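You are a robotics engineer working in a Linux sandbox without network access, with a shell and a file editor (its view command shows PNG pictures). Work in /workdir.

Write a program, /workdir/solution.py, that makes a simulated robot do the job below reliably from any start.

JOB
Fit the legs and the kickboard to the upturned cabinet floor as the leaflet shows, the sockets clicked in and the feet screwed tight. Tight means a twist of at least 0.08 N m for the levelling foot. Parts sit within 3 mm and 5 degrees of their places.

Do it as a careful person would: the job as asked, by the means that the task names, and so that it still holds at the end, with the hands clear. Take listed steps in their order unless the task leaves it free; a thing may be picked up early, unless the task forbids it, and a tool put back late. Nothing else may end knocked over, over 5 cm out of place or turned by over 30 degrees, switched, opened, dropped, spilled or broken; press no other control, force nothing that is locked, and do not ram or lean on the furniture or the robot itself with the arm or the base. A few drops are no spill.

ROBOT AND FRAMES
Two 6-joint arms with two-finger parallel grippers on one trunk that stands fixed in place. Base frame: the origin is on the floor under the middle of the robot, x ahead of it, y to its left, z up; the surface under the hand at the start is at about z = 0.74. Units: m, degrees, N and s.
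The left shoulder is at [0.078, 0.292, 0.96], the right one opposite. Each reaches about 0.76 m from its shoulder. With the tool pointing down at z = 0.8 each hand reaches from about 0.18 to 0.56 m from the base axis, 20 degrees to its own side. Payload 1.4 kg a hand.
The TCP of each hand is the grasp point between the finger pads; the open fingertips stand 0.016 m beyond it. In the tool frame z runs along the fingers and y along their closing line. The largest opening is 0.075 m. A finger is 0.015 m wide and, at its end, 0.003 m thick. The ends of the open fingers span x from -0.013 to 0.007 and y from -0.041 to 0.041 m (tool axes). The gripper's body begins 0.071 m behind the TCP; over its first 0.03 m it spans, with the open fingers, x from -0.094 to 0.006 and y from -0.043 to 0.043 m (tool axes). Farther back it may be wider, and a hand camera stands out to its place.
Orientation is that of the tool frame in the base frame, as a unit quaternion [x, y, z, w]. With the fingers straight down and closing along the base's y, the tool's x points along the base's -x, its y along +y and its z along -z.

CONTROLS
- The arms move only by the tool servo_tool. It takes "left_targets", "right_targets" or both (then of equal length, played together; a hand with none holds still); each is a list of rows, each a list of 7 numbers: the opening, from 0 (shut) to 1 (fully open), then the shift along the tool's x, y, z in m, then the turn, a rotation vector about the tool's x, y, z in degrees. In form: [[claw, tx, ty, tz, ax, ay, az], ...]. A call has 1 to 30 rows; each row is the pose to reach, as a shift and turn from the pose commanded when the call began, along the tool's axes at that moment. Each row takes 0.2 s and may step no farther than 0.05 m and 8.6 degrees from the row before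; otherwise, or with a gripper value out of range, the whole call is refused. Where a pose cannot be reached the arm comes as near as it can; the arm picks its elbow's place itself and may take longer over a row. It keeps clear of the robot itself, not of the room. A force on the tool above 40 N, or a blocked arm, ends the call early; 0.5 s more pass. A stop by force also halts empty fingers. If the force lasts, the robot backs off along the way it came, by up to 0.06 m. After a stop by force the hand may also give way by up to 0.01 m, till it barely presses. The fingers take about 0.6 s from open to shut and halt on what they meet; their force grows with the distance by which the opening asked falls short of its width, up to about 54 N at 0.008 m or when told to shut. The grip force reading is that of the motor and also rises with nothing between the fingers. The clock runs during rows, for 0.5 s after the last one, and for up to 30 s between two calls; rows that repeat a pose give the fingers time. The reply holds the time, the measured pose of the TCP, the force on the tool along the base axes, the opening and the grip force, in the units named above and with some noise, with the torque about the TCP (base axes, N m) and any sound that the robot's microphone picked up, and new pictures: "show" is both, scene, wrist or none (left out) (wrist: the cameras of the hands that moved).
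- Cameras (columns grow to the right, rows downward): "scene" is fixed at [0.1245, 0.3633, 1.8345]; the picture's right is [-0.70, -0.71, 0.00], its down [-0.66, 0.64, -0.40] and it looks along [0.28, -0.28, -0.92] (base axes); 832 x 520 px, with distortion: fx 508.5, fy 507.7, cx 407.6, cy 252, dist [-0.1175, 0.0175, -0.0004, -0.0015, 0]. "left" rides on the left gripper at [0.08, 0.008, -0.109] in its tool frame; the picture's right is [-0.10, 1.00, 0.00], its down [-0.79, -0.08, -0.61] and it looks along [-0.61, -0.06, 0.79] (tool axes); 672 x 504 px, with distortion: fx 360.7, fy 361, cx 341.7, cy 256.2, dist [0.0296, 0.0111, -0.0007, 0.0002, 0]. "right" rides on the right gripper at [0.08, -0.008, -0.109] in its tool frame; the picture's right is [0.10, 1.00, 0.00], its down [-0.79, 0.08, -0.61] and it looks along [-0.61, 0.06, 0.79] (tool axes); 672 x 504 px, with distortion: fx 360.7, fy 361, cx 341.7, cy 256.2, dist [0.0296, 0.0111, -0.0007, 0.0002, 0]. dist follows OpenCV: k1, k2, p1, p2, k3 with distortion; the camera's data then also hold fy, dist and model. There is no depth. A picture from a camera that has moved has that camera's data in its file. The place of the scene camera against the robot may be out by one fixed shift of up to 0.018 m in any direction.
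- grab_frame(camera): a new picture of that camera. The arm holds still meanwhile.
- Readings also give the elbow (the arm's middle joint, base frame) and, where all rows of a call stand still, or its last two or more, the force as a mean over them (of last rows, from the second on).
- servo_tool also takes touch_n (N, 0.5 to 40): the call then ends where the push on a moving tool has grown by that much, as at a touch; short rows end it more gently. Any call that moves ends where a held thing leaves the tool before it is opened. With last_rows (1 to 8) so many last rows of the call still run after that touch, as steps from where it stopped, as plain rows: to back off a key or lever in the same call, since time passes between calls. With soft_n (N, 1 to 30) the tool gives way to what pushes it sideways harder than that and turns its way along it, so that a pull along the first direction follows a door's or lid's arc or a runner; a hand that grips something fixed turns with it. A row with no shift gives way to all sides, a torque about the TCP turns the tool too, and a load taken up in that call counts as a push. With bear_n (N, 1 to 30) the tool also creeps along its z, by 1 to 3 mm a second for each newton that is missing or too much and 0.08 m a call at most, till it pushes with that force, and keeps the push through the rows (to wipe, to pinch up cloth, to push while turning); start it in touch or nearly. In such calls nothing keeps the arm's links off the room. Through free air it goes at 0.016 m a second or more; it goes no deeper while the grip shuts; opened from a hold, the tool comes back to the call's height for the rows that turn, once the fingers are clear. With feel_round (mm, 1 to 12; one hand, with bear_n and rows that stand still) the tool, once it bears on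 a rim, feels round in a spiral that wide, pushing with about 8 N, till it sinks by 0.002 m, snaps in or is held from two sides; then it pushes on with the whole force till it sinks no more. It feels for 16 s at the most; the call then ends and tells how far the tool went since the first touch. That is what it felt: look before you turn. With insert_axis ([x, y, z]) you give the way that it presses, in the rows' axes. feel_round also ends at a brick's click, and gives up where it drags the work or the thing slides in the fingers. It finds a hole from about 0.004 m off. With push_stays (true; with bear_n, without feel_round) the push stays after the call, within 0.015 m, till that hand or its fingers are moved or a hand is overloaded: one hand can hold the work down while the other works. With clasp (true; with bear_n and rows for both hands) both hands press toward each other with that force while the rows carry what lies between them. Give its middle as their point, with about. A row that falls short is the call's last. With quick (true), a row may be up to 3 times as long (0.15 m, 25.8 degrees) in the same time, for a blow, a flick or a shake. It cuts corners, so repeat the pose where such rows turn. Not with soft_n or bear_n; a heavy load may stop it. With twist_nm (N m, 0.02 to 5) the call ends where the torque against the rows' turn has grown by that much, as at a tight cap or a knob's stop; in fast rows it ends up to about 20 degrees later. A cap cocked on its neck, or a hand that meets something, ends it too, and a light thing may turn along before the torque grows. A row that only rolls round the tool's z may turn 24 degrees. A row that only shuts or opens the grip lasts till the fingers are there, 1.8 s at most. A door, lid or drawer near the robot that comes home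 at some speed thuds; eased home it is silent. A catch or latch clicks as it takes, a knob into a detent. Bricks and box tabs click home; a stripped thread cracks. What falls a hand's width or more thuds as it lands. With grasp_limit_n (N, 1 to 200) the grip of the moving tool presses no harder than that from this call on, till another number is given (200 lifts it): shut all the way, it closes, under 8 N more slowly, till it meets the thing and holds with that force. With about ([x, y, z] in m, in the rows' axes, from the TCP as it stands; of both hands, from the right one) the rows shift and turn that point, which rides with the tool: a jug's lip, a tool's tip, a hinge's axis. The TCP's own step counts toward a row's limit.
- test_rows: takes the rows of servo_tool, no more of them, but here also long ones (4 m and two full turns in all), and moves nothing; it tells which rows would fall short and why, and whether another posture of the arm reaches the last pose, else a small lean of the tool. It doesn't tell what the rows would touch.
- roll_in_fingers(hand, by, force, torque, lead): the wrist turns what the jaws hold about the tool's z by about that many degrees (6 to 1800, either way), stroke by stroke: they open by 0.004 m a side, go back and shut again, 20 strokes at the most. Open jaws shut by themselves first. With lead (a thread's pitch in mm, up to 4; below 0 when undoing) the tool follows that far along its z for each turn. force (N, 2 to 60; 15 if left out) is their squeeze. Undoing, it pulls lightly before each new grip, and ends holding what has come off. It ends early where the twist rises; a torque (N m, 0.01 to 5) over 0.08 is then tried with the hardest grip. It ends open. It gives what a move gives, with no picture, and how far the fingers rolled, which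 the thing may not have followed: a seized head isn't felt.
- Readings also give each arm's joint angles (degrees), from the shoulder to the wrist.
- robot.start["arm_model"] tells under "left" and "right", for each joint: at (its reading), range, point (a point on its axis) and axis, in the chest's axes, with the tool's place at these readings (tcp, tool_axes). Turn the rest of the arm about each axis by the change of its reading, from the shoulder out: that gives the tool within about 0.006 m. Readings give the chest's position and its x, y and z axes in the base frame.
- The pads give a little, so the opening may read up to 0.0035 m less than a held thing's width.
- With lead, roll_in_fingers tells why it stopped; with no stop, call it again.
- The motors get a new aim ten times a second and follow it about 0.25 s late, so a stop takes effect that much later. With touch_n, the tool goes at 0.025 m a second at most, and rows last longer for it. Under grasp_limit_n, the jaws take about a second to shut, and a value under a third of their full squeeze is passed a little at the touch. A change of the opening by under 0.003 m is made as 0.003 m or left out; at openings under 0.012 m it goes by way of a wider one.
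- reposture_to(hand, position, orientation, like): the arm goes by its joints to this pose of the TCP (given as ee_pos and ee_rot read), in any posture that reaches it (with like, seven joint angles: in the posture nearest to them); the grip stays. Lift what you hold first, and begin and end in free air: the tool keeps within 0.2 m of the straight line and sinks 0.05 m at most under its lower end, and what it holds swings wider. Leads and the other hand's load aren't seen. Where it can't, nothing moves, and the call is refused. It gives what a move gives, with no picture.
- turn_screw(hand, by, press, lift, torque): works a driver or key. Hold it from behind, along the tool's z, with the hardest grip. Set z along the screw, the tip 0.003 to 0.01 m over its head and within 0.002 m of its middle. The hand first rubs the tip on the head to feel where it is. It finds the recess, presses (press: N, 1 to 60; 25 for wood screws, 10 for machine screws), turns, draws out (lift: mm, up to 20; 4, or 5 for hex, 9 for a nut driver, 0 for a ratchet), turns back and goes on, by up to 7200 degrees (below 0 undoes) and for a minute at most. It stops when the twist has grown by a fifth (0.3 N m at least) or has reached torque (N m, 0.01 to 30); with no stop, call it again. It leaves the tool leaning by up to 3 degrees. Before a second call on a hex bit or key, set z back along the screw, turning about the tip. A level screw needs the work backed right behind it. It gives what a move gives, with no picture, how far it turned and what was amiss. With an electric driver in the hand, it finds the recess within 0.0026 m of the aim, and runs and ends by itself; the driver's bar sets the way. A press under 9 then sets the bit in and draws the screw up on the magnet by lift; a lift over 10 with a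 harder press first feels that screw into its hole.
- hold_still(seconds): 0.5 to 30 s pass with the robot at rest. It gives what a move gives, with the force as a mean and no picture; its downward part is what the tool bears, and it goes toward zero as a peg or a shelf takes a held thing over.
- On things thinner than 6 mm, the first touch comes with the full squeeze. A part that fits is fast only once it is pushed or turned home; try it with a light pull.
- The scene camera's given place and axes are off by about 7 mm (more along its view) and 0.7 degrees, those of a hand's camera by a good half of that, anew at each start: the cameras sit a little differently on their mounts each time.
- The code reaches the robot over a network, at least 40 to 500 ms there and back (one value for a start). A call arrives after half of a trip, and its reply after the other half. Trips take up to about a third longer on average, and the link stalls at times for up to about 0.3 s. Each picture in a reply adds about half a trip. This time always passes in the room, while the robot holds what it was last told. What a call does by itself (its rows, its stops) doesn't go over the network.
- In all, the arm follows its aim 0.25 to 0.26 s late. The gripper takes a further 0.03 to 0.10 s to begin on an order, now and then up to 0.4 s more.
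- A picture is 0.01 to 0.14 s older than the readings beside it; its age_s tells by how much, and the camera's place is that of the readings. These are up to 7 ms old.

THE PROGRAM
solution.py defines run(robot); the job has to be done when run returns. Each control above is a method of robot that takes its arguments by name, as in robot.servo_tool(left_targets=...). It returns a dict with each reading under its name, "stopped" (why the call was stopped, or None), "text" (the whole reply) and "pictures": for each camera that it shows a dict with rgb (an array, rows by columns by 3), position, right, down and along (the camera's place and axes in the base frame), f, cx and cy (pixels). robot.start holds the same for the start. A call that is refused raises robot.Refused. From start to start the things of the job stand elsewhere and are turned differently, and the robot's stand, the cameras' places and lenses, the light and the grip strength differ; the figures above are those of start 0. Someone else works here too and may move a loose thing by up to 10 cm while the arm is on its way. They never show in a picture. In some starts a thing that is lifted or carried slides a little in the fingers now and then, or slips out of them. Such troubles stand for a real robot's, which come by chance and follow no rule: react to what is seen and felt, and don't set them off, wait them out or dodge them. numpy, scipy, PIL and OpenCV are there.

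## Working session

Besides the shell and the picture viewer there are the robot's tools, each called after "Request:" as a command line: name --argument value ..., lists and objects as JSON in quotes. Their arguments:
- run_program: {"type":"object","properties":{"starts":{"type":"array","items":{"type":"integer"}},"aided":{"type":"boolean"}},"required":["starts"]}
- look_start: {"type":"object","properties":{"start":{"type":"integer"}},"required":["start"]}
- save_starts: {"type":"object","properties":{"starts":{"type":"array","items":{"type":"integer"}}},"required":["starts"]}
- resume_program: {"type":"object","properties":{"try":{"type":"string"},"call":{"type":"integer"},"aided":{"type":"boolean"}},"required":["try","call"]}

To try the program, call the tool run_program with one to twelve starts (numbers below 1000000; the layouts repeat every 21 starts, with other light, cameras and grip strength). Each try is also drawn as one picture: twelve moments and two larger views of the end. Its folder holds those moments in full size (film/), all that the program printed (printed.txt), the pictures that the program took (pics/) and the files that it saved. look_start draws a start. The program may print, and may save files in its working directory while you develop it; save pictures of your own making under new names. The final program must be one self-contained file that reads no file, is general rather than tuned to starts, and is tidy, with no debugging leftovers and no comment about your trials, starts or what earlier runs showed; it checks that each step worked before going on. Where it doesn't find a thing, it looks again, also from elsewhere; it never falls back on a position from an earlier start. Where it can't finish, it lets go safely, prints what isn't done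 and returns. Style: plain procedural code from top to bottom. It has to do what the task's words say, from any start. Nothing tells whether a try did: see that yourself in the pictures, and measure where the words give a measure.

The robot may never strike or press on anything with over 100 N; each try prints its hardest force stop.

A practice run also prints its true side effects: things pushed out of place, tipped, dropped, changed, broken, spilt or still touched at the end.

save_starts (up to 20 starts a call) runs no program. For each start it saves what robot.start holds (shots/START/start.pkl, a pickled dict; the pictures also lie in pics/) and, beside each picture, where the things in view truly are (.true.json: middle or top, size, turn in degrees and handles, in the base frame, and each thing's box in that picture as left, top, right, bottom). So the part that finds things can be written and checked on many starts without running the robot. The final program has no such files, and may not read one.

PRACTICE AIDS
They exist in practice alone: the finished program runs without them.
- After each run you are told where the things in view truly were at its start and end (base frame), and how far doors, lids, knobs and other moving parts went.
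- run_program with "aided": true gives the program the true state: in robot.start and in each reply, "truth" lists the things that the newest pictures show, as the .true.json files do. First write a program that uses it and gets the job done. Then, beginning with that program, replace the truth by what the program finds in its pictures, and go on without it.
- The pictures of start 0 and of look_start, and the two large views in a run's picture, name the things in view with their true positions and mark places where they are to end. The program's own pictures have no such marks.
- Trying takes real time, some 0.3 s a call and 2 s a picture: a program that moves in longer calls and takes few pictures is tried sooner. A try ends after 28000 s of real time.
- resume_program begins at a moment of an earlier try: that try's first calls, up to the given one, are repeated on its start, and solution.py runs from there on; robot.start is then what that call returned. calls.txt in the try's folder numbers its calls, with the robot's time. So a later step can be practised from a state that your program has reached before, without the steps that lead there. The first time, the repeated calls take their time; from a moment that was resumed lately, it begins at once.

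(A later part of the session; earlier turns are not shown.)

```bash
cd /workdir; cat src/p55_survey.py src/p60_grasping.py
```

```text
# ---------------------------------------------------------------- finding the things on the table

def level_grid(low, high, step):
    """Points on the table between two corners, in rows along y."""
    xs, ys = (np.arange(a, b, step) for a, b in zip(low, high))
    return np.stack(np.meshgrid(xs, ys, [TABLE], indexing="ij"), -1)[:, :, 0]


AREA = np.array([(0.15, -0.62), (0.95, 0.72)])
CELL = 0.005
PLACES = level_grid(*AREA, CELL)
LEVELS = (np.arange(28) + 0.7) * CELL
COUNTS = {"socket": 4, "leg": 4, "clip": 2, "foot": 4, "board": 1}
# The ways in which a thing may lie: tilt, and the range and step of its headings.
RESTS = {"socket": [(0, 90, 15), (180, 90, 15), (105, 360, 20)],
         "leg": [(0, 1, 1), (180, 1, 1), (90, 360, 15)],
         "foot": [(0, 1, 1), (180, 1, 1), (50, 360, 20), (68, 360, 20), (85, 360, 20)],
         "clip": [(0, 360, 15)], "board": [(0, 180, 3)], "block": [(0, 90, 3)],
         "leaflet": [(0, 180, 3)]}


def survey_postures(hand, count):
    """Postures whose pictures together show the hand's side of the table from several sides."""
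    cells = level_grid(*AREA, 0.04).reshape(-1, 3)
    cells = cells[(SIDE[hand] * cells[:, 1] > -0.03) & (cells[:, 0] < 0.79 + 0.07 * SIDE[hand])]
    aims = cells[WORLD["random"].integers(len(cells), size=5000)]
    postures = high_and_clear(hand, lookouts(hand, aims, (0.28, 0.5), len(aims)), 0.935)
    cameras = tool_at(hand, postures) @ ARMS[hand]["seat"]
    local = apply(inverse(cameras), cells)
    x, y = np.moveaxis(local[..., :2] / np.maximum(local[..., 2:], 0.01), -1, 0)
    rays = cells - cameras[:, None, :3, 3]
    worth = ((np.abs(x) < 0.8) & (y > -0.6) & (y < np.where(np.abs(x) > 0.5, 0.05, -0.13))
             ) * np.minimum(0.4 / np.linalg.norm(rays, axis=-1), 1) ** 2
    rays, chosen = unit(rays), []
    while len(chosen) < count:
        chosen.append(np.argmax(worth.sum(1)))
        apart = np.linalg.norm(rays - rays[chosen[-1]], axis=-1)
        worth = worth * (1 - np.sqrt(worth[chosen[-1]] / (worth.max(0) + 1e-9))
                         * np.clip(0.9 - apart, 0.45, 1))
    return list(postures[chosen])


def survey_tour(hand, count=10):
    todo, views = survey_postures(hand, count), []
    while todo:
        near = int(np.argmin([np.abs(q - posture(hand)).sum() for q in todo]))
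        views.append(hand_view(hand, travel(hand, todo.pop(near), claw=1.0, rest=2, show="wrist")))
    return views


def colour_maps(view, things):
    """Where a view shows each colour, and how far it sees there before a known thing; half size."""
    red, green, blue = cv2.split(cv2.GaussianBlur(view["rgb"], (0, 0), 1.0)[::2, ::2] + 0.02)
    rays = to_rays(view, 2 * np.indices(red.shape)[::-1].reshape(2, -1).T) @ view["pose"][:3, :3]
    material, depth, _ = (a.reshape(red.shape) for a in cast(view, things + view["own"], rays[:, :2]))
    level = (red + green + blue) / 3
    cool, verdant = red < 1.28 * blue, green > 1.08 * red
    masks = {GREEN: verdant, WOOD: red > 1.16 * green, WHITE: cool & ~verdant & (material != WHITE),
             TOP: ~cool & (red < 1.22 * green),
             BLACK: cool & ~verdant & (level < np.where(material == WHITE, 0.55, 1.5))}
    unknown = np.where(cool & (level < 0.33), 0, -1)
    maps = {colour: np.where(ndimage.maximum_filter(mask, 2), 1, unknown)
            for colour, mask in masks.items()}
    return maps, np.where(ndimage.maximum_filter(material == HAND, 9),
                          ndimage.minimum_filter(depth, 9), ndimage.minimum_filter(depth, 3))


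def volumes(views, things, colours):
    """Per colour and cell over the table, how well the views agree that the cell is of it."""
    points = (PLACES[:, :, None] + LEVELS[:, None] * UP).reshape(-1, 3).astype(np.float32)
    hits, misses = np.zeros((2, len(colours), len(points)), np.float32)
    for view in views:
        maps, depth = colour_maps(view, things + [TRUNK])
        back = inverse(view["pose"]).astype(np.float32)
        x, y, z = back[:3, :3] @ points.T + back[:3, 3:]
        seen = np.nonzero((np.abs(x) < z) & (np.abs(y) < 0.75 * z))[0]
        pixels = to_pixels(view, np.c_[x[seen], y[seen]] / z[seen, None])
        inside = inside_picture(view, pixels, 2)
        seen, (column, row) = seen[inside], np.rint(pixels[inside] / 2).astype(int).T
        weight = np.minimum(0.45 / z[seen], 1) ** 2 * (z[seen] < depth[row, column])
        for k, colour in enumerate(colours):
            value = maps[colour][row, column]
            hits[k, seen] += weight * (value > 0)
            misses[k, seen] += weight * (value < 0)
    agreement = np.exp(-misses / (0.6 + 0.12 * hits)) * (hits + 0.2) / (hits + 0.6)
    return agreement.reshape(len(colours), *PLACES.shape[:2], len(LEVELS))


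def corners(kind):
    return np.vstack([piece["points"] for piece in SHAPES[kind]])


def resting(kind, turn):
    """The pose in which a thing, turned so, just touches the level plane z = 0."""
    return frame(turn, -(corners(kind) @ turn.T)[:, 2].min() * UP)


def template(kind, pose, levels):
    """Weights on cells: for those inside the thing, against those just outside of it."""
    points = apply(pose, corners(kind))
    half = int(np.abs(points[:, :2]).max() / CELL) + 4
    across = np.arange(-half, half + 1) * CELL
    cells = np.stack(np.meshgrid(across, across, levels[levels < points[:, 2].max() + 0.016],
                                 indexing="ij"), -1)
    local = apply(inverse(pose), cells.reshape(-1, 3))
    gap = np.min([(local @ piece["planes"][:, :3].T + piece["planes"][:, 3]).max(1)
                  for piece in SHAPES[kind]], 0).reshape(cells.shape[:3])
    inside, shell = gap < 0.0005, (gap > 0.005) & (gap < 0.014)
    return (inside / inside.sum() - shell / shell.sum()).astype(np.float32)


def ground_at(points):
    """The height of what a part would stand on: table, cabinet floor, block or a hole in it."""
    ground = np.full(points.shape[:-1], TABLE)
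    for thing in things_of("floor") + things_of("block"):
        local = np.abs(apply(inverse(thing["pose"]), points)[..., :2])
        if thing["kind"] == "floor":
            ground[(local < (0.17, 0.12)).all(-1)] = FLOOR_TOP
        else:
            ground[(local < 0.078).all(-1)] = TABLE + 0.041
            ground[np.linalg.norm(local - 0.04, axis=-1) < 0.008] = TABLE + 0.012
    return ground


def match(volume, kind, rest, levels=slice(None)):
    """For each place on the table, the best score of a way to lie, and the pose that has it."""
    tilt, period, step = rest
    poses = np.array([resting(kind, rot_z(yaw * DEG) @ rot_x(tilt * DEG))
                      for yaw in range(0, period, step)])
    ground = ground_at(PLACES) - TABLE
    raises = np.rint(ground / CELL).astype(int)
    scores = np.zeros((len(poses), *ground.shape))
    for pose, score in zip(poses, scores):
        weights = np.moveaxis(template(kind, pose, LEVELS[levels]), 2, 0)
        for raised in np.unique(raises):
            slabs = np.moveaxis(volume[:, :, raised:][:, :, levels], 2, 0)
            score += (raises == raised) * sum(
                cv2.filter2D(slab, -1, weight, borderType=cv2.BORDER_REPLICATE)
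                for slab, weight in zip(slabs, weights))
    return (scores.max(0) * WORLD["table"],
            shifted(poses[scores.argmax(0)], PLACES + ground[..., None] * UP))


def peak(scores):
    return np.unravel_index(scores.argmax(), scores.shape)


def confirm(views, thing, slack):
    """Fit a thing in the views that show it best. Returns it with the share of edges that agree."""
    others = drawn()
    counts = np.array([len(visible_edges(view, [thing], others, 4, 6.0)[0]) for view in views])
    views = [views[k] for k in np.argsort(-counts)[:5] if counts[k] > max(0.4 * counts.max(), 4)]
    thing = dict(thing, pose=fit_edges(views, [thing], others, slack, (8, 5, 4))["pose"])
    fits = [fit_edges([view], [thing], others, slack / 2, (4, 2), spacing=2.0) for view in views]
    return thing, np.mean([fit["share"] for fit in fits] or [0.0])


def find_table(volume):
    """Mark the places that lie on the table top."""
    labels, _ = ndimage.label(ndimage.binary_opening(volume[:, :, 0] > 0.6, iterations=2))
    sizes = np.bincount(labels.ravel())
    cells = np.argwhere((labels > 0) & (sizes[labels] > 0.1 * sizes[1:].max()))
    WORLD["table"] = cv2.fillConvexPoly(np.zeros(labels.shape, np.uint8),
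                                        cv2.convexHull(cells[:, ::-1].astype(np.int32)), 1) > 0


def find_fixture(views, volume, kind, levels):
    """The block or the board, from the best places of its colour."""
    scores, poses = match(volume, kind, RESTS[kind][0], levels)
    for _ in range(8):
        pose = poses[peak(scores)]
        slack = np.r_[0.01, 0.01, 0.01 if kind == "board" else 0.001, 0.003, 0.003, 0.06]
        found = [confirm(views, {"kind": kind, "pose": pose @ frame(rot_z(turn))}, slack)
                 for turn in (0, np.pi)]
        dbg("fixture", kind, scores.max(), [round(float(f[1]), 2) for f in found])  #D
        thing, share = max(found, key=lambda pair: pair[1])
        if share > 0.55:
            return thing
        scores[np.linalg.norm(PLACES - pose[:3, 3], axis=-1) < 0.03] = 0
    return None


def overlaps(thing, depth):
    points = apply(thing["pose"], SKINS[thing["kind"]])
    return any(distance_to(other, points).min() < -depth for other in obstacles(thing)
               if other["kind"] in COUNTS)


def find_parts(views, volume):
    """Add the loose parts, the clearest first; at each place all likely ways to lie compete."""
    maps = []
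    for kind in ("socket", "leg", "clip", "foot"):
        for rest in RESTS[kind]:
            scores, poses = match(volume, kind, rest)
            maps.append((kind, rest[0], scores, poses, middle_of({"kind": kind, "pose": poses})))
    for _ in range(150):
        maps = [m for m in maps if len(things_of(m[0])) < COUNTS[m[0]] and m[2].max() > 0.28]
        if not maps:
            break
        most, middle = max(((m[2].max(), m[4][peak(m[2])]) for m in maps), key=lambda pair: pair[0])
        found = []
        for kind, tilt, scores, poses, middles in maps:
            apart = np.linalg.norm((middles - middle)[..., :2], axis=-1)
            place = peak(scores * (apart < 0.02))
            thing = {"kind": kind, "pose": poses[place]}
            if scores[place] > 0.65 * most and not overlaps(thing, 0.008):
                slack = spread(8, 12) if tilt % 180 else np.r_[0.006, 0.006, 0.0005, 0.005, 0.005, 0.2]
                thing, share = confirm(views, thing, slack)
                if share > 0.6 and not overlaps(thing, 0.005):
                    found.append((share + 0.5 * scores[place], thing))
                dbg("part", (middle / MM).round(), kind, tilt, scores[place], share)  #D
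            scores[apart < 0.012] = 0
        if found:
            WORLD["things"].append(max(found, key=lambda pair: pair[0])[1])
            for _, _, scores, _, middles in maps:
                scores[distance_to(WORLD["things"][-1], middles) < 0.012] = 0


def things_of(kind):
    return [t for t in WORLD["things"] if t["kind"] == kind]


def middle_of(thing):
    points = corners(thing["kind"])
    return apply(thing["pose"], (0, 0, (points[:, 2].min() + points[:, 2].max()) / 2))


def survey(views):
    top, green, wood, white = volumes(views, drawn(), (TOP, GREEN, WOOD, WHITE))
    find_table(top)
    scores, poses = match(white, "leaflet", RESTS["leaflet"][0], slice(1, 8, 3))
    dbg("leaflet", scores.max(), poses[peak(scores)][:2, 3], yaw_of(poses[peak(scores)]) / DEG)  #D
    WORLD["things"].append({"kind": "leaflet", "pose": poses[peak(scores)]})
    WORLD["things"] += [t for t in (find_fixture(views, green, "board", slice(1, None, 4)),
                                    find_fixture(views, wood, "block", slice(5, 12, 2))) if t]
    find_parts(views, volumes(views, drawn(), (BLACK,))[0])


# ---------------------------------------------------------------- planning moves

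PAD = np.array([-0.002, 0.0, 0.008])
# Per part: its width in the fingers, how low on it their tips may go, the least height of the
# pads' middle, and the grip force.
HOLDS = {"socket": (0.046, 0.0185, 0.027, 200), "leg": (0.032, 0.05, 0.06, 200),
         "clip": (0.042, 0.003, 0.008, 22), "foot": (0.053, 0.042, 0.054, 200),
         "board": (0.016, 0.093, 0.1, 200)}
# Per part: its height over the floor when it is home, how far above that it enters, and how
# far off it may be there.
FITS = {"socket": (-0.010, 0.010, 0.0013), "leg": (0.0057, 0.0223, 0.002),
        "clip": (0.028, 0.073, 0.0013), "foot": (0.0703, 0.030, 0.002),
        "board": (0.0, 0.032, 0.002)}
TURNS = {"socket": 4, "leg": 4, "clip": 1, "foot": 12, "board": 1}


def grips_of(kind):
    """Tool poses, in a part's frame, that hold it."""
    alongs, yaws, pitches = [0], np.arange(0, 360, 7.5), np.arange(-40, 81, 5)
    if kind == "clip":
        yaws = yaws[np.abs(yaws % 180 - 90) < 24]
    if kind == "board":
        alongs, yaws, pitches = np.arange(-40, 41, 20), [0, 180], np.arange(-30, 40, 3)
    along, yaw, pitch = np.array(list(product(alongs, yaws * np.array(DEG), pitches * DEG))).T
    turns = hand_turn(yaw, pitch)
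    depth = -(turns @ (np.array([(-0.010, 0, 0.016), (0.007, 0, 0.016)]) - PAD).T)[:, 2].min(1)
    height = np.maximum(HOLDS[kind][1] + depth, HOLDS[kind][2])
    return frame(turns, np.c_[along * MM, 0 * along, height]) @ frame(place=-PAD)


GRIPS = {kind: grips_of(kind) for kind in HOLDS}


def home_of(kind, seat, turn=0.0):
    """A part's fitted pose in the floor's frame."""
    place = np.array([0, 0.0995, 0]) if kind == "board" else SEATS[seat]
    return frame(rot_z(turn), place + FITS[kind][0] * UP)


def open_width(kind):
    return float(np.clip(HOLDS[kind][0] + 0.02, 0.045, WIDEST))


def backed_off(tools, distance):
    """Tool poses drawn back, halfway between straight up and along the fingers."""
    return shifted(tools, distance * unit(UP - tools[..., :3, 2]))


def strain(hand, tools, opening, things, rise=0.035):
    """What it costs the hand to work at each tool pose and over it; infinite where it can't."""
    shape, tools = tools.shape[:-2], tools.reshape(-1, 4, 4)
    q, above = joints_for(hand, tools), joints_for(hand, shifted(tools, rise * UP))
    keep = np.nonzero((leeway(q) > 1.5 * DEG) & (leeway(above) > -1 * DEG))[0]
    gap = np.full(len(tools), 1.0)
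    for postures in (q, joints_for(hand, backed_off(tools, 0.025)), above):
        if len(keep):
            gap[keep] = np.minimum(gap[keep], clearance(hand, postures[keep], opening, things))
            keep = keep[gap[keep] > 0]
    cost = np.full(len(tools), np.inf)
    q, wrist = q[keep], chain(hand, q[keep])[1][:, 3:5, :2]
    cost[keep] = (np.linalg.norm(wrist - apply(tools[keep], PAD)[:, None, :2], axis=-1).sum(1)
                  + 0.02 * np.abs(q[:, 5]) + 0.03 * np.maximum(1 - leeway(q) / (10 * DEG), 0)
                  + 0.5 * np.maximum(48 * DEG - np.minimum(q, above[keep])[:, 2], 0)
                  + 15 * np.maximum(0.003 - gap[keep], 0))
    return cost.reshape(shape)


def seat_costs(hand, thing, seat):
    """Per turn of the part and grip, the cost of fitting it at a seat."""
    kind = thing["kind"]
    things = [t for t in obstacles(thing) if t.get("seat") != seat or kind == "leg"]
    turns = np.arange(TURNS[kind]) * 2 * np.pi / TURNS[kind]
    grips = GRIPS[kind]
    upright = grips[:, 2, 2] < -np.cos((29 if kind == "socket" else 41) * DEG)
    costs = np.full((len(turns), len(grips)), np.inf)
    tools = (WORLD["floor"]["pose"] @ home_of(kind, seat, turns))[:, None] @ grips[upright]
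    costs[:, upright] = strain(hand, tools, open_width(kind), things, FITS[kind][1] + 0.012)
    costs[costs > (0.2 if kind == "socket" else 0.34)] = np.inf
    return turns, costs


def pick_costs(hand, thing, poses=None, grips=slice(None)):
    """Per grip, the cost of taking a part from where it is, or from each of these poses."""
    kind = thing["kind"]
    tools = (thing["pose"] if poses is None else poses[:, None]) @ GRIPS[kind][grips]
    return 0.4 * strain(hand, tools, open_width(kind), obstacles(thing))


def direct_plan(things, seats):
    """The first move of the cheapest way to share the parts out to the seats, if there is one."""
    table, plans = np.full((len(things), len(seats)), 1.0), {}
    for hand in HANDS:
        picks = [pick_costs(hand, thing) for thing in things]
        for j, seat in enumerate(seats):
            turns, costs = seat_costs(hand, things[0], seat)
            for i, thing in enumerate(things):
                total = picks[i] + costs
                turn, grip = np.unravel_index(total.argmin(), total.shape)
                if total.min() < table[i, j]:
                    table[i, j] = total.min()
                    plans[i, j] = {"hand": hand, "thing": thing, "seat": seat, "turn": turns[turn],
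                                   "grip": GRIPS[thing["kind"]][grip]}
    pairs = [pair for pair in zip(*linear_sum_assignment(table)) if pair in plans]
    return plans[min(pairs, key=lambda pair: table[pair])] if pairs else None


# ---------------------------------------------------------------- taking parts

def drawn(*but):
    return [t for t in obstacles(*but) if t["kind"] in SHAPES]


def measure(view, thing, slack, reaches=(22, 11, 5, 3, 2)):
    fit = fit_edges([view], [thing], drawn(thing), slack, reaches)
    if thing["kind"] == "foot" and 0.3 < fit["share"] < 0.85:
        turned = [dict(thing, pose=fit["pose"] @ frame(rot_z(turn * DEG))) for turn in (-10, 10)]
        fit = max([fit] + [fit_edges([view], [t], drawn(thing), slack, (4, 3, 2)) for t in turned],
                  key=lambda fit: fit["share"])
    dbg_fit("m", [view], [thing], drawn(thing), fit)  #D
    return fit


def standing(pose, height):
    return frame(rot_z(yaw_of(pose)), (*pose[:2, 3], height))


def pick(plan):
    """Take a part up, looking at it on the way down. Tells whether it was where the plan had it."""
    hand, thing = plan["hand"], plan["thing"]
    kind, expected = thing["kind"], thing["pose"]
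    reply = travel(hand, joints_for(hand, backed_off(expected @ plan["grip"], 0.05)),
                   claw=open_width(kind) / WIDEST, rest=2, show="wrist")
    fit = measure(hand_view(hand, reply), thing, np.r_[0.02, 0.02, 0.002, 0.003, 0.003, 0.2])
    if fit["share"] < 0.55:
        raise RuntimeError("the %s isn't where it was" % kind)
    pose = fit["pose"]
    thing["pose"] = frame(pose[:3, :3], (*pose[:2, 3], expected[2, 3]))
    if np.abs(step_between(expected, thing["pose"]) / spread(5, 10)).max() > 1:
        return False
    tool = frame(expected[:3, :3], pose[:3, 3]) @ plan["grip"]
    unhindered(hand, glide(hand, backed_off(tool, 0.02), 0.3, rest=0))
    for _ in range(3):
        run_in(hand, joints_for(hand, tool))
        if np.linalg.norm(tool_now(hand)[:3, 3] - tool[:3, 3]) < 0.0025:
            break
    dbg_arm("at grasp", hand, tool)  #D
    set_claw(hand, 0.0, 6, grasp_limit_n=HOLDS[kind][3])
    dbg_arm("shut", hand, tool)  #D
    if abs(ARMS[hand]["opening"] + 0.001 - HOLDS[kind][0]) > 0.004:
        raise RuntimeError("the fingers missed the %s" % kind)
    grip = inverse(tool_now(hand)) @ pose
    grip[1, 3] -= apply(grip, apply(plan["grip"], PAD))[1]
    ARMS[hand]["held"] = {"thing": thing, "grip": grip}
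    unhindered(hand, glide(hand, shifted(tool_now(hand), 0.035 * UP)))
    return True


def part_now(hand):
    return tool_now(hand) @ ARMS[hand]["held"]["grip"]


def tool_for(hand, part):
    return part @ inverse(ARMS[hand]["held"]["grip"])


def let_go(hand, rise):
    """Open without strain on the part, and draw the hand up. Returns the view from there."""
    thing = ARMS[hand]["held"]["thing"]
    follow(hand, posture(hand), free=False)
    thing["pose"], tool = part_now(hand), tool_now(hand)
    ARMS[hand]["held"] = None
    set_claw(hand, open_width(thing["kind"]))
    dbg_arm("open", hand, tool)  #D
    goal = next(pose for pose in (shifted(tool, rise * UP), backed_off(tool, rise), tool)
                if pose is tool or leeway(joints_for(hand, pose)) > -2 * DEG)
    return hand_view(hand, glide(hand, goal, 0.4, rest=2, show="wrist"))
```

```bash
cd /workdir; cat src/p70_fitting.py src/p80_board.py; cat hooks.py det.py tmp/d4.py
```

```text
# ---------------------------------------------------------------- fitting parts

SURE = {"socket": 0.82, "leg": 0.82, "clip": 0.72, "foot": 0.72}


def fitted(kind, seat):
    return next((t for t in WORLD["things"] if t["kind"] == kind and t.get("seat") == seat), None)


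def floor_near(view, seat, others):
    """The floor's pose as a view has it, weighted toward one seat."""
    things = floor_things(WORLD["floor"]["pose"])
    things.insert(0, things.pop(seat + 1))
    things += [t for t in obstacles() if "seat" in t and t["kind"] in ("socket", "leg")]
    others = drawn(WORLD["floor"], *things) + others
    fit = fit_edges([view], things, others, np.r_[0.006, 0.006, 0.002, 0.005, 0.005, 0.02],
                    (10, 5, 3, 2))
    dbg_fit("floor", [view], things, others, fit)  #D
    if fit["share"] < 0.55 or fit["count"] < 25:
        raise RuntimeError("the cabinet floor isn't where it was")
    move_floor(standing(fit["pose"], FLOOR_TOP) @ frame(place=-SEATS[seat]))
    return fit["pose"] @ frame(place=-SEATS[seat])


def sight_home(view, seat, target):
    """The held part's fitted pose as a view has it; target gives it in the floor's frame."""
    held = ARMS[view["hand"]]["held"]
    held["thing"]["pose"] = view["tool"] @ held["grip"]
    return floor_near(view, seat, [held["thing"]]) @ target


def measure_grip(view, search=True):
    """Find how the part sits in the fingers; it may have slid or swung. Tells if it was found."""
    held = ARMS[view["hand"]]["held"]
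    kind, fits = held["thing"]["kind"], []
    slides = np.arange(0, 0.043 if kind == "leg" else 0.015, 0.007)
    for swing, slide in product((0, 10, -10, 20, -20), slides) if search else [(0, 0)]:
        pose = view["tool"] @ frame(rot_y(swing * DEG)) @ held["grip"]
        thing = {"kind": kind, "pose": shifted(pose, -slide * UP)}
        fits.append(measure(view, thing, np.r_[0.004, 0.004, 0.004, 0.04, 0.04, 0.05]))
        if fits[-1]["share"] > SURE[kind]:
            break
    fit = max(fits, key=lambda fit: fit["share"])
    found = fit["share"] > SURE[kind] - 0.2 * search
    if found:
        held["grip"] = inverse(view["tool"]) @ fit["pose"]
    return found


def over(home, height):
    return home @ frame(place=np.multiply.outer(height, UP))


def showing_place(hand, part):
    """A posture near to that pose of the held part, where its outline shows best."""
    held = ARMS[hand]["held"]
    shifts = prism(circle(0.06, 10), 0, 0.015)
    postures = joints_for(hand, tool_for(hand, shifted(part, shifts)))
    scores = np.where((leeway(postures) > -2 * DEG) & (room(hand, postures) > 0.008), 0.0, -1.0)
    for k in np.nonzero(scores == 0)[0]:
        view = view_from(hand, postures[k])
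        thing = {"kind": held["thing"]["kind"], "pose": view["tool"] @ held["grip"]}
        channels = visible_edges(view, [thing], drawn(), 10)[2]
        scores[k] = (1 / (channels ** 2).sum(1)).sum()
    return postures[scores.argmax()]


def line_up(hand, home):
    """Measure the held part beside its seat."""
    kind = ARMS[hand]["held"]["thing"]["kind"]
    goal = showing_place(hand, over(home, FITS[kind][1] + 0.018))
    view = hand_view(hand, travel(hand, goal, rest=2, show="wrist"))
    if not measure_grip(view):
        raise RuntimeError("the %s isn't in the fingers as it was" % kind)
    if height_over(hand, home) < FITS[kind][1] + 0.01:
        glide(hand, shifted(tool_now(hand), (FITS[kind][1] + 0.02 - height_over(hand, home)) * UP))


def hover(hand, seat, target, home):
    """Bring the held part to just over the rim. Returns its fitted pose and whether it is true.

    The second joint alone lets the part down the last bit, so the part waits on that joint's arc.
    """
    kind = ARMS[hand]["held"]["thing"]["kind"]
    rim = over(home, FITS[kind][1])
    drop = jacobian(hand, posture(hand), rim[:3, 3])[:3, 1]
    drop /= -drop[2]
    reply = run_in(hand, joints_for(hand, tool_for(hand, shifted(rim, -0.0025 * drop))), show="wrist")
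    for trims in range(4):
        view = hand_view(hand, reply)
        if kind == "socket":
            measure_grip(view, False)
        home = sight_home(view, seat, target)
        place = part_now(hand)[:3, 3]
        miss = place - over(home, FITS[kind][1])[:3, 3]
        height, miss = miss[2], miss + miss[2] * drop
        dbg("hover", kind, trims, height / MM, (miss / MM).round(1))  #D
        if height < 0.005 and np.linalg.norm(miss) < FITS[kind][2]:
            return home, True
        if trims == 3 or not 0.0005 < height < 0.005 or np.linalg.norm(miss) > 0.005:
            return home, False
        reply = trim(hand, place, miss, show="wrist")


def enter(hand, seat, turn):
    """Let the held part down on its seat until it sinks in. Returns its fitted pose."""
    kind = ARMS[hand]["held"]["thing"]["kind"]
    rim, depth = FITS[kind][1], 0.005 if kind == "socket" else 0.008
    target = home_of(kind, seat, turn)
    if kind in ("clip", "foot"):
        leg = inverse(WORLD["floor"]["pose"]) @ fitted("leg", seat)["pose"]
        target[:2, 3] = apply(leg, 0.095 * UP)[:2]
    home = WORLD["floor"]["pose"] @ target
    for attempt in range(12):
        if attempt % 4 == 0:
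            if attempt:
                glide(hand, shifted(tool_now(hand), 0.018 * UP), 0.3)
            line_up(hand, home)
        home, true = hover(hand, seat, target, home)
        if not true:
            continue
        follow(hand, posture(hand) + (0, 0.7 * DEG, 0, 0, 0, 0), free=False)
        dbg_part("dropped", hand, over(home, rim))  #D
        view = hand_view(hand, lower(hand, home, rim - depth, 0, show="wrist"))
        home = sight_home(view, seat, target)
        miss = apply(inverse(over(home, rim)), part_now(hand)[:3, 3])
        dbg_part("landed %d" % attempt, hand, over(home, rim))  #D
        if miss[2] < -0.4 * depth or (kind == "socket" and np.hypot(*miss[:2]) < 0.0008):
            return home
    raise RuntimeError("the %s doesn't go into its place" % kind)


def lower(hand, home, height, force, side=0.0, step=0.002, **options):
    """Take the held part down to a height over its fitted pose, with a push of that force."""
    start = height_over(hand, home)
    heights = np.linspace(start, height, int(abs(start - height) / step) + 3)[1:]
    postures = joints_for(hand, tool_for(hand, over(home, heights)))
    load = jacobian(hand, postures[-1], home[:3, 3])[:3].T @ (side - force * UP)
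    reply = follow(hand, postures, 1.0, load=load, free=False, rest=2, **options)
    dbg_part("lower %.0f %s" % (height / MM, force), hand, home)  #D
    return reply


def height_over(hand, home):
    return apply(inverse(home), part_now(hand)[:3, 3])[2]


def widest_stroke(hand, top, things):
    """Tool turns for the widest clockwise stroke about a foot, with as little pitch as will do."""
    bearing = bearing_of(hand, top)
    best, most = [], 0
    for pitch in np.arange(0, 42, 4) * DEG:
        turns = hand_turn(bearing + np.arange(90, -91, -6) * DEG, pitch)
        tools = frame(turns, top) @ frame(place=-PAD)
        labels, count = ndimage.label(strain(hand, tools, WIDEST, things, 0.012) < 0.4)
        for label in range(1, count + 1):
            worth = (labels == label).sum() * np.exp(-pitch / (45 * DEG))
            if worth > most:
                best, most = turns[labels == label], worth
    return best


# ---------------------------------------------------------------- the kickboard

def leaned(pose, lean):
    """The board's pose when its top is drawn toward the robot, within the play of its stand."""
    pivot = frame(place=0.012 * UP)
    return pose @ pivot @ frame(rot_x(np.sign(pose[0, 1]) * lean)) @ inverse(pivot)


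def board_plan(board):
    leans = np.arange(0, 7, 2) * DEG
    best = None
    for hand in HANDS:
        costs = pick_costs(hand, board, leaned(board["pose"], leans)) + 0.4 * leans[:, None]
        costs = costs + seat_costs(hand, board, 0)[1] + 2 * np.abs(apply(GRIPS["board"], PAD)[:, 0])
        lean, grip = np.unravel_index(costs.argmin(), costs.shape)
        if costs.min() < (best["cost"] if best else np.inf):
            best = {"hand": hand, "thing": board, "cost": costs.min(), "lean": leans[lean],
                    "grip": GRIPS["board"][grip]}
    return best


def take_board(plan):
    hand, board = plan["hand"], plan["thing"]
    pose = leaned(board["pose"], plan["lean"])
    tool = pose @ plan["grip"]
    travel(hand, joints_for(hand, backed_off(tool, 0.04)), claw=0.6)
    run_in(hand, joints_for(hand, tool))
    dbg_arm("caged", hand, tool)  #D
    set_claw(hand, 0.0, 6, grasp_limit_n=HOLDS["board"][3], show="both")
    dbg_arm("shut", hand, tool)  #D
    if abs(ARMS[hand]["opening"] + 0.001 - HOLDS["board"][0]) > 0.004:
        raise RuntimeError("the fingers missed the board")
    grip = inverse(plan["grip"])
    ARMS[hand]["held"] = {"thing": board, "grip": grip}
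    loosen(hand, 1.0)
    weight = jacobian(hand, posture(hand), apply(pose, 0.057 * UP))[:3].T @ (4 * UP)
    ARMS[hand]["drag"][:, 0] += weight / STIFFNESS
    goal = shifted(tool_now(hand), 0.045 * UP)
    unhindered(hand, glide(hand, goal, 0.15, show="both", rest=3))
    dbg_arm("lifted", hand, goal)  #D


def best_lookout(hand, things, points):
    """A clear posture from which the camera measures the things best at these points."""
    postures = lookouts(hand, points.mean(0), (0.2, 0.36), 2500)
    postures = postures[room(hand, postures) > 0.035][:40]
    doubts = []
    for q in postures:
        view = view_from(hand, q)
        doubt = 0.0
        for group in things:
            edges, normals, _ = visible_edges(view, group, drawn(*sum(things, [])) + sum(
                (other for other in things if other is not group), []), 4, 8.0)
            rows = edge_rows(view, edges, normals, points.mean(0))
            spreads = np.linalg.inv(rows.T @ rows + np.diag(spread(20, 5) ** -2))
            for point in points - points.mean(0):
                carry = np.c_[np.eye(3), np.cross(point, np.eye(3))]
                doubt += np.trace(carry @ spreads @ carry.T)
        doubts.append(doubt)
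    if not doubts:
        raise RuntimeError("the %s camera has no place to look from" % hand)
    dbg("lookout", len(doubts), np.sqrt(np.sort(doubts)[:3] / len(points)) / MM)  #D
    return postures[np.argmin(doubts)]


def floor_group():
    return floor_things(WORLD["floor"]["pose"]) + [
        t for t in obstacles() if "seat" in t and t["kind"] in ("socket", "leg")]


def watch_board(hand):
    """Measure the held board against the floor with the other hand's camera."""
    view = hand_view(other_hand(hand))
    held = ARMS[hand]["held"]
    board = dict(held["thing"], pose=part_now(hand))
    floor = floor_near(view, 2, [board])
    fit = measure(view, board, spread(10, 4))
    if fit["share"] < 0.55:
        raise RuntimeError("the board isn't in the fingers as it was")
    pose = WORLD["floor"]["pose"] @ inverse(floor) @ fit["pose"]
    held["grip"] = inverse(tool_now(hand)) @ pose
    return WORLD["floor"]["pose"] @ home_of("board", 0)
import pickle as _pk, time as _time, traceback as _tb, os as _os
np.set_printoptions(suppress=True,linewidth=250,precision=2)
cv2.setNumThreads(1)
_OUT=open('out.txt','w'); _LOG=open('log.pkl','wb'); _N=[0,0]; _os.makedirs('fits',exist_ok=True)
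def dbg(*a):
    _OUT.write('%d %.0fs '%(_N[0],WORLD['reply']['clock'])+' '.join('%g'%round(x,2) if isinstance(x,float) else str(x) for x in a)+'\n'); _OUT.flush()
def mmd(step): return np.r_[np.asarray(step[:3])/MM,np.asarray(step[3:])/DEG].round(1)
_KNOWN=('_ee_pos','_ee_rot','_wrist_force','_mean force','_wrist_torque','_opening','_grasp_force','_joint angles','_elbow',' z of')
class _Proxy:
    def __init__(s,r):
        s.r=r; s.start=r.start; s.Refused=r.Refused
        _pk.dump(('start',{a:({c:{x:y for x,y in p.items() if x!='rgb'} for c,p in b.items()} if a=='pictures' else b) for a,b in r.start.items()}),_LOG)
    def __getattr__(s,name):
        def f(**k):
            r=getattr(s.r,name)(**k); _N[0]+=1
            for c,p in r.get('pictures',{}).items(): p['call']=(_N[0],c)
            slim={a:({c:{x:y for x,y in p.items() if x!='rgb'} for c,p in b.items()} if a=='pictures' else b) for a,b in r.items()}
            _pk.dump(('call',_N[0],name,k,slim),_LOG); _LOG.flush()
            ex={a:b for a,b in r.items() if not a.endswith(_KNOWN) and a not in ('text','clock','truth','pictures','chest position','chest axes','stops so far') and b is not None}
            if ex: dbg('!',name,ex)
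            return r
        return f
_make_view=make_view
def make_view(picture,pose,white):
    v=_make_view(picture,pose,white); v['call']=picture.get('call'); v['white']=np.array(white); return v
def slim_view(v): return {k:x for k,x in v.items() if k!='rgb'}
def _draw(view,things,others,size=300):
    pts,n,c=visible_edges(view,list(things),list(others),2,2.0); U=project(view,pts)
    im=(255*np.clip(view['rgb']*.85,0,1)**.6).astype(np.uint8)
    m=project(view,apply(things[0]['pose'],np.vstack([p['points'] for p in SHAPES[things[0]['kind']]]))); m=np.clip(m,0,im.shape[1::-1]); lo,hi=m.min(0),m.max(0); c=(lo+hi)/2; half=max(hi-lo)/2+15
    if half>150: size*=2
    scale=size/2/half; o=c-half
    im=cv2.warpAffine(im,np.array([[scale,0,-o[0]*scale],[0,scale,-o[1]*scale]]),(size,size),flags=cv2.INTER_CUBIC)
    for u in (U-o)*scale: cv2.circle(im,(int(u[0]*16),int(u[1]*16)),10,(255,0,0),-1,cv2.LINE_AA,4)
    return np.ascontiguousarray(im[::-1,::-1]) if view.get('hand') else im
def dbg_fit(tag,views,things,others,fit):
    ch=fit['pose']@inverse(things[0]['pose']); placed=[{'kind':t['kind'],'pose':ch@t['pose']} for t in things]
    sd=np.sqrt(np.diag(np.linalg.inv(fit['info']+np.diag(spread(50,20)**-2.))))
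    dbg('fit',tag,things[0]['kind'],'%.2f'%fit['share'],fit['count'],'d',mmd(step_between(things[0]['pose'],fit['pose'])),'sd',mmd(sd),'at',(fit['pose'][:3,3]/MM).round(1),'%.1f'%(yaw_of(fit['pose'])/DEG),'%.1f'%(tilt_of(fit['pose'])/DEG))
    _pk.dump(('fit',_N[0],tag,[slim_view(v) for v in views],[dict(t) for t in things],[dict(t) for t in others],fit),_LOG); _LOG.flush()
    _N[1]+=1; im=_draw(views[-1],placed,others); cv2.putText(im,'%d %s %.2f'%(_N[0],tag,fit['share']),(3,14),0,.45,(255,255,0),1)
    cv2.imwrite('fits/%04d_%03d_%s_%s.jpg'%(_N[0],_N[1],tag,things[0]['kind']),im[...,::-1])
def dbg_arm(tag,hand,goal=None):
    a=ARMS[hand]; r=WORLD['reply']; T=tool_now(hand)
    dbg(tag,hand[0],'tcp',(T[:3,3]/MM).round(1),*(['err',mmd(step_between(goal,T))] if goal is not None else []),'lag',((a['aim']-a['q'])/DEG).round(1),'F',np.round(r.get(hand+'_mean force',r[hand+'_wrist_force']),1),'T',r[hand+'_wrist_torque'],'o',round(a['opening']/MM,1),r[hand+'_grasp_force'])
def dbg_state(tag=''):
    arms={h:dict(a,picture={k:v for k,v in a['picture'].items() if k!='rgb'}) for h,a in ARMS.items()}
    _pk.dump(('state',_N[0],_pk.dumps(({k:v for k,v in WORLD.items() if k not in ('robot','reply','views')},arms,STANCE)),tag),_LOG); _LOG.flush(); dbg('STATE',tag)
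_STATE=None
def restore(robot):
    import base64
    w,a,st=_pk.loads(base64.b64decode(_STATE[1])); _N[0]=_STATE[0]; WORLD.update(w,robot=robot,reply=robot.start,views=[]); ARMS.update(a); STANCE.update(st)
    for x in ARMS.values(): x['picture']['rgb']=np.zeros((504,672,3),np.uint8)
    dbg('RESUMED')
def _logged(run):
    def wrapped(robot):
        t=_time.process_time()
        try: run(_Proxy(robot))
        except Exception: _OUT.write(_tb.format_exc()); print('CRASH',_tb.format_exc()[-100:])
        dbg_state(); _OUT.write('cpu %.0f s\n'%(_time.process_time()-t)); _OUT.flush()
    return wrapped
_KINDS={'cabinet leg':'leg','leg socket':'socket','levelling foot':'foot','plinth clip':'clip','cabinet floor':'floor','green kickboard':'board'}
def truth_things(reply):
    out=[]
    tr=reply['truth']
    for t in tr:
        k=_KINDS.get(t['name'])
        if not k: continue
        T=frame(rot_z(t['yaw']*DEG),[*t['centre'][:2],t['foot_top_z'][0]])
        if k=='floor': T[2,3]=.756
        if k=='board': T=T@frame(place=(0,.0045,0))
        if k=='clip': T=T@frame(place=(0,-.0115,0))
        out.append({'kind':k,'pose':T,'tilt':t['tilt']})
    return out
def dbg_truth(kind,near,reply=None):
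    r=reply or WORLD['reply']
    if 'truth' not in r: return
    c=[t for t in r['truth'] if _KINDS.get(t['name'])==kind]
    if c:
        t=min(c,key=lambda t:np.linalg.norm(np.array(t['centre'][:2])-near[:2])); dbg('   truth',kind,t['centre'],t['foot_top_z'],'yaw',t['yaw'],'tilt',t['tilt'])
def dbg_part(tag,hand,T):
    a=ARMS[hand]; r=WORLD['reply']
    dbg(tag,'err',*mmd(step_between(T,part_now(hand))),'lag',*((a['aim']-a['q'])/DEG).round(1),'F',*np.round(r.get(hand+'_mean force',r[hand+'_wrist_force']),0),'T',*r[hand+'_wrist_torque'])
from dev import *
class R: pass
def get(run,n=-1):
    run='runs/'+run; L=readlog(run); w,a,s=pickle.loads([l for l in L if l[0]=='state'][-1][2]); WORLD.clear(); WORLD.update(w); ARMS.update(a); STANCE.update(s)
    for x in ARMS.values(): x['picture']['rgb']=np.zeros((504,672,3),np.uint8)
    return [full_view(run,v) for v in [l for l in L if l[0]=='views'][n][2]]
def show(v): return np.ascontiguousarray((255*np.clip(v['rgb']*.85,0,1)**.7).astype(np.uint8)[::-1,::-1])
import sys,time; sys.path.insert(0,'/workdir')
from det import *
import dev, fake
dev.dbg=lambda *a: print('  ',*[round(float(x),2) if isinstance(x,(float,np.floating)) else x for x in a]) if '-v' in sys.argv else None
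for s in [int(a) for a in sys.argv[1:] if a!='-v']:
    V=get('028_start%d'%s); t=time.time(); survey(V); th=fake.things_of(s)
    G=WORLD['floor']['pose']@inverse([t for t in th if t['kind']=='floor'][0]['pose']); out=[]
    for x in th:
        c=things_of(x['kind']); P=G@x['pose']
        if x['kind']=='floor': continue
        m=min(c,key=lambda y:np.linalg.norm(y['pose'][:2,3]-P[:2,3]),default=None)
        if m is None: out.append(x['kind']+' NONE'); continue
        d=step_between(P,m['pose']); dy=wrap(yaw_of(m['pose'])-yaw_of(P),2*np.pi/TURNS[x['kind']])/DEG
        if np.hypot(*d[:2])>.004 or abs(d[2])>.003 or tilt_of(m['pose'])>3*DEG or (abs(dy)>5 and x['kind'] not in('foot','leg')): out.append('%s %s y%.0f t%.0f'%(x['kind'],(d[:3]*1000).round(),dy,tilt_of(m['pose'])/DEG))
    print(s,'%.0fs'%(time.time()-t),len(WORLD['things']),out)
```

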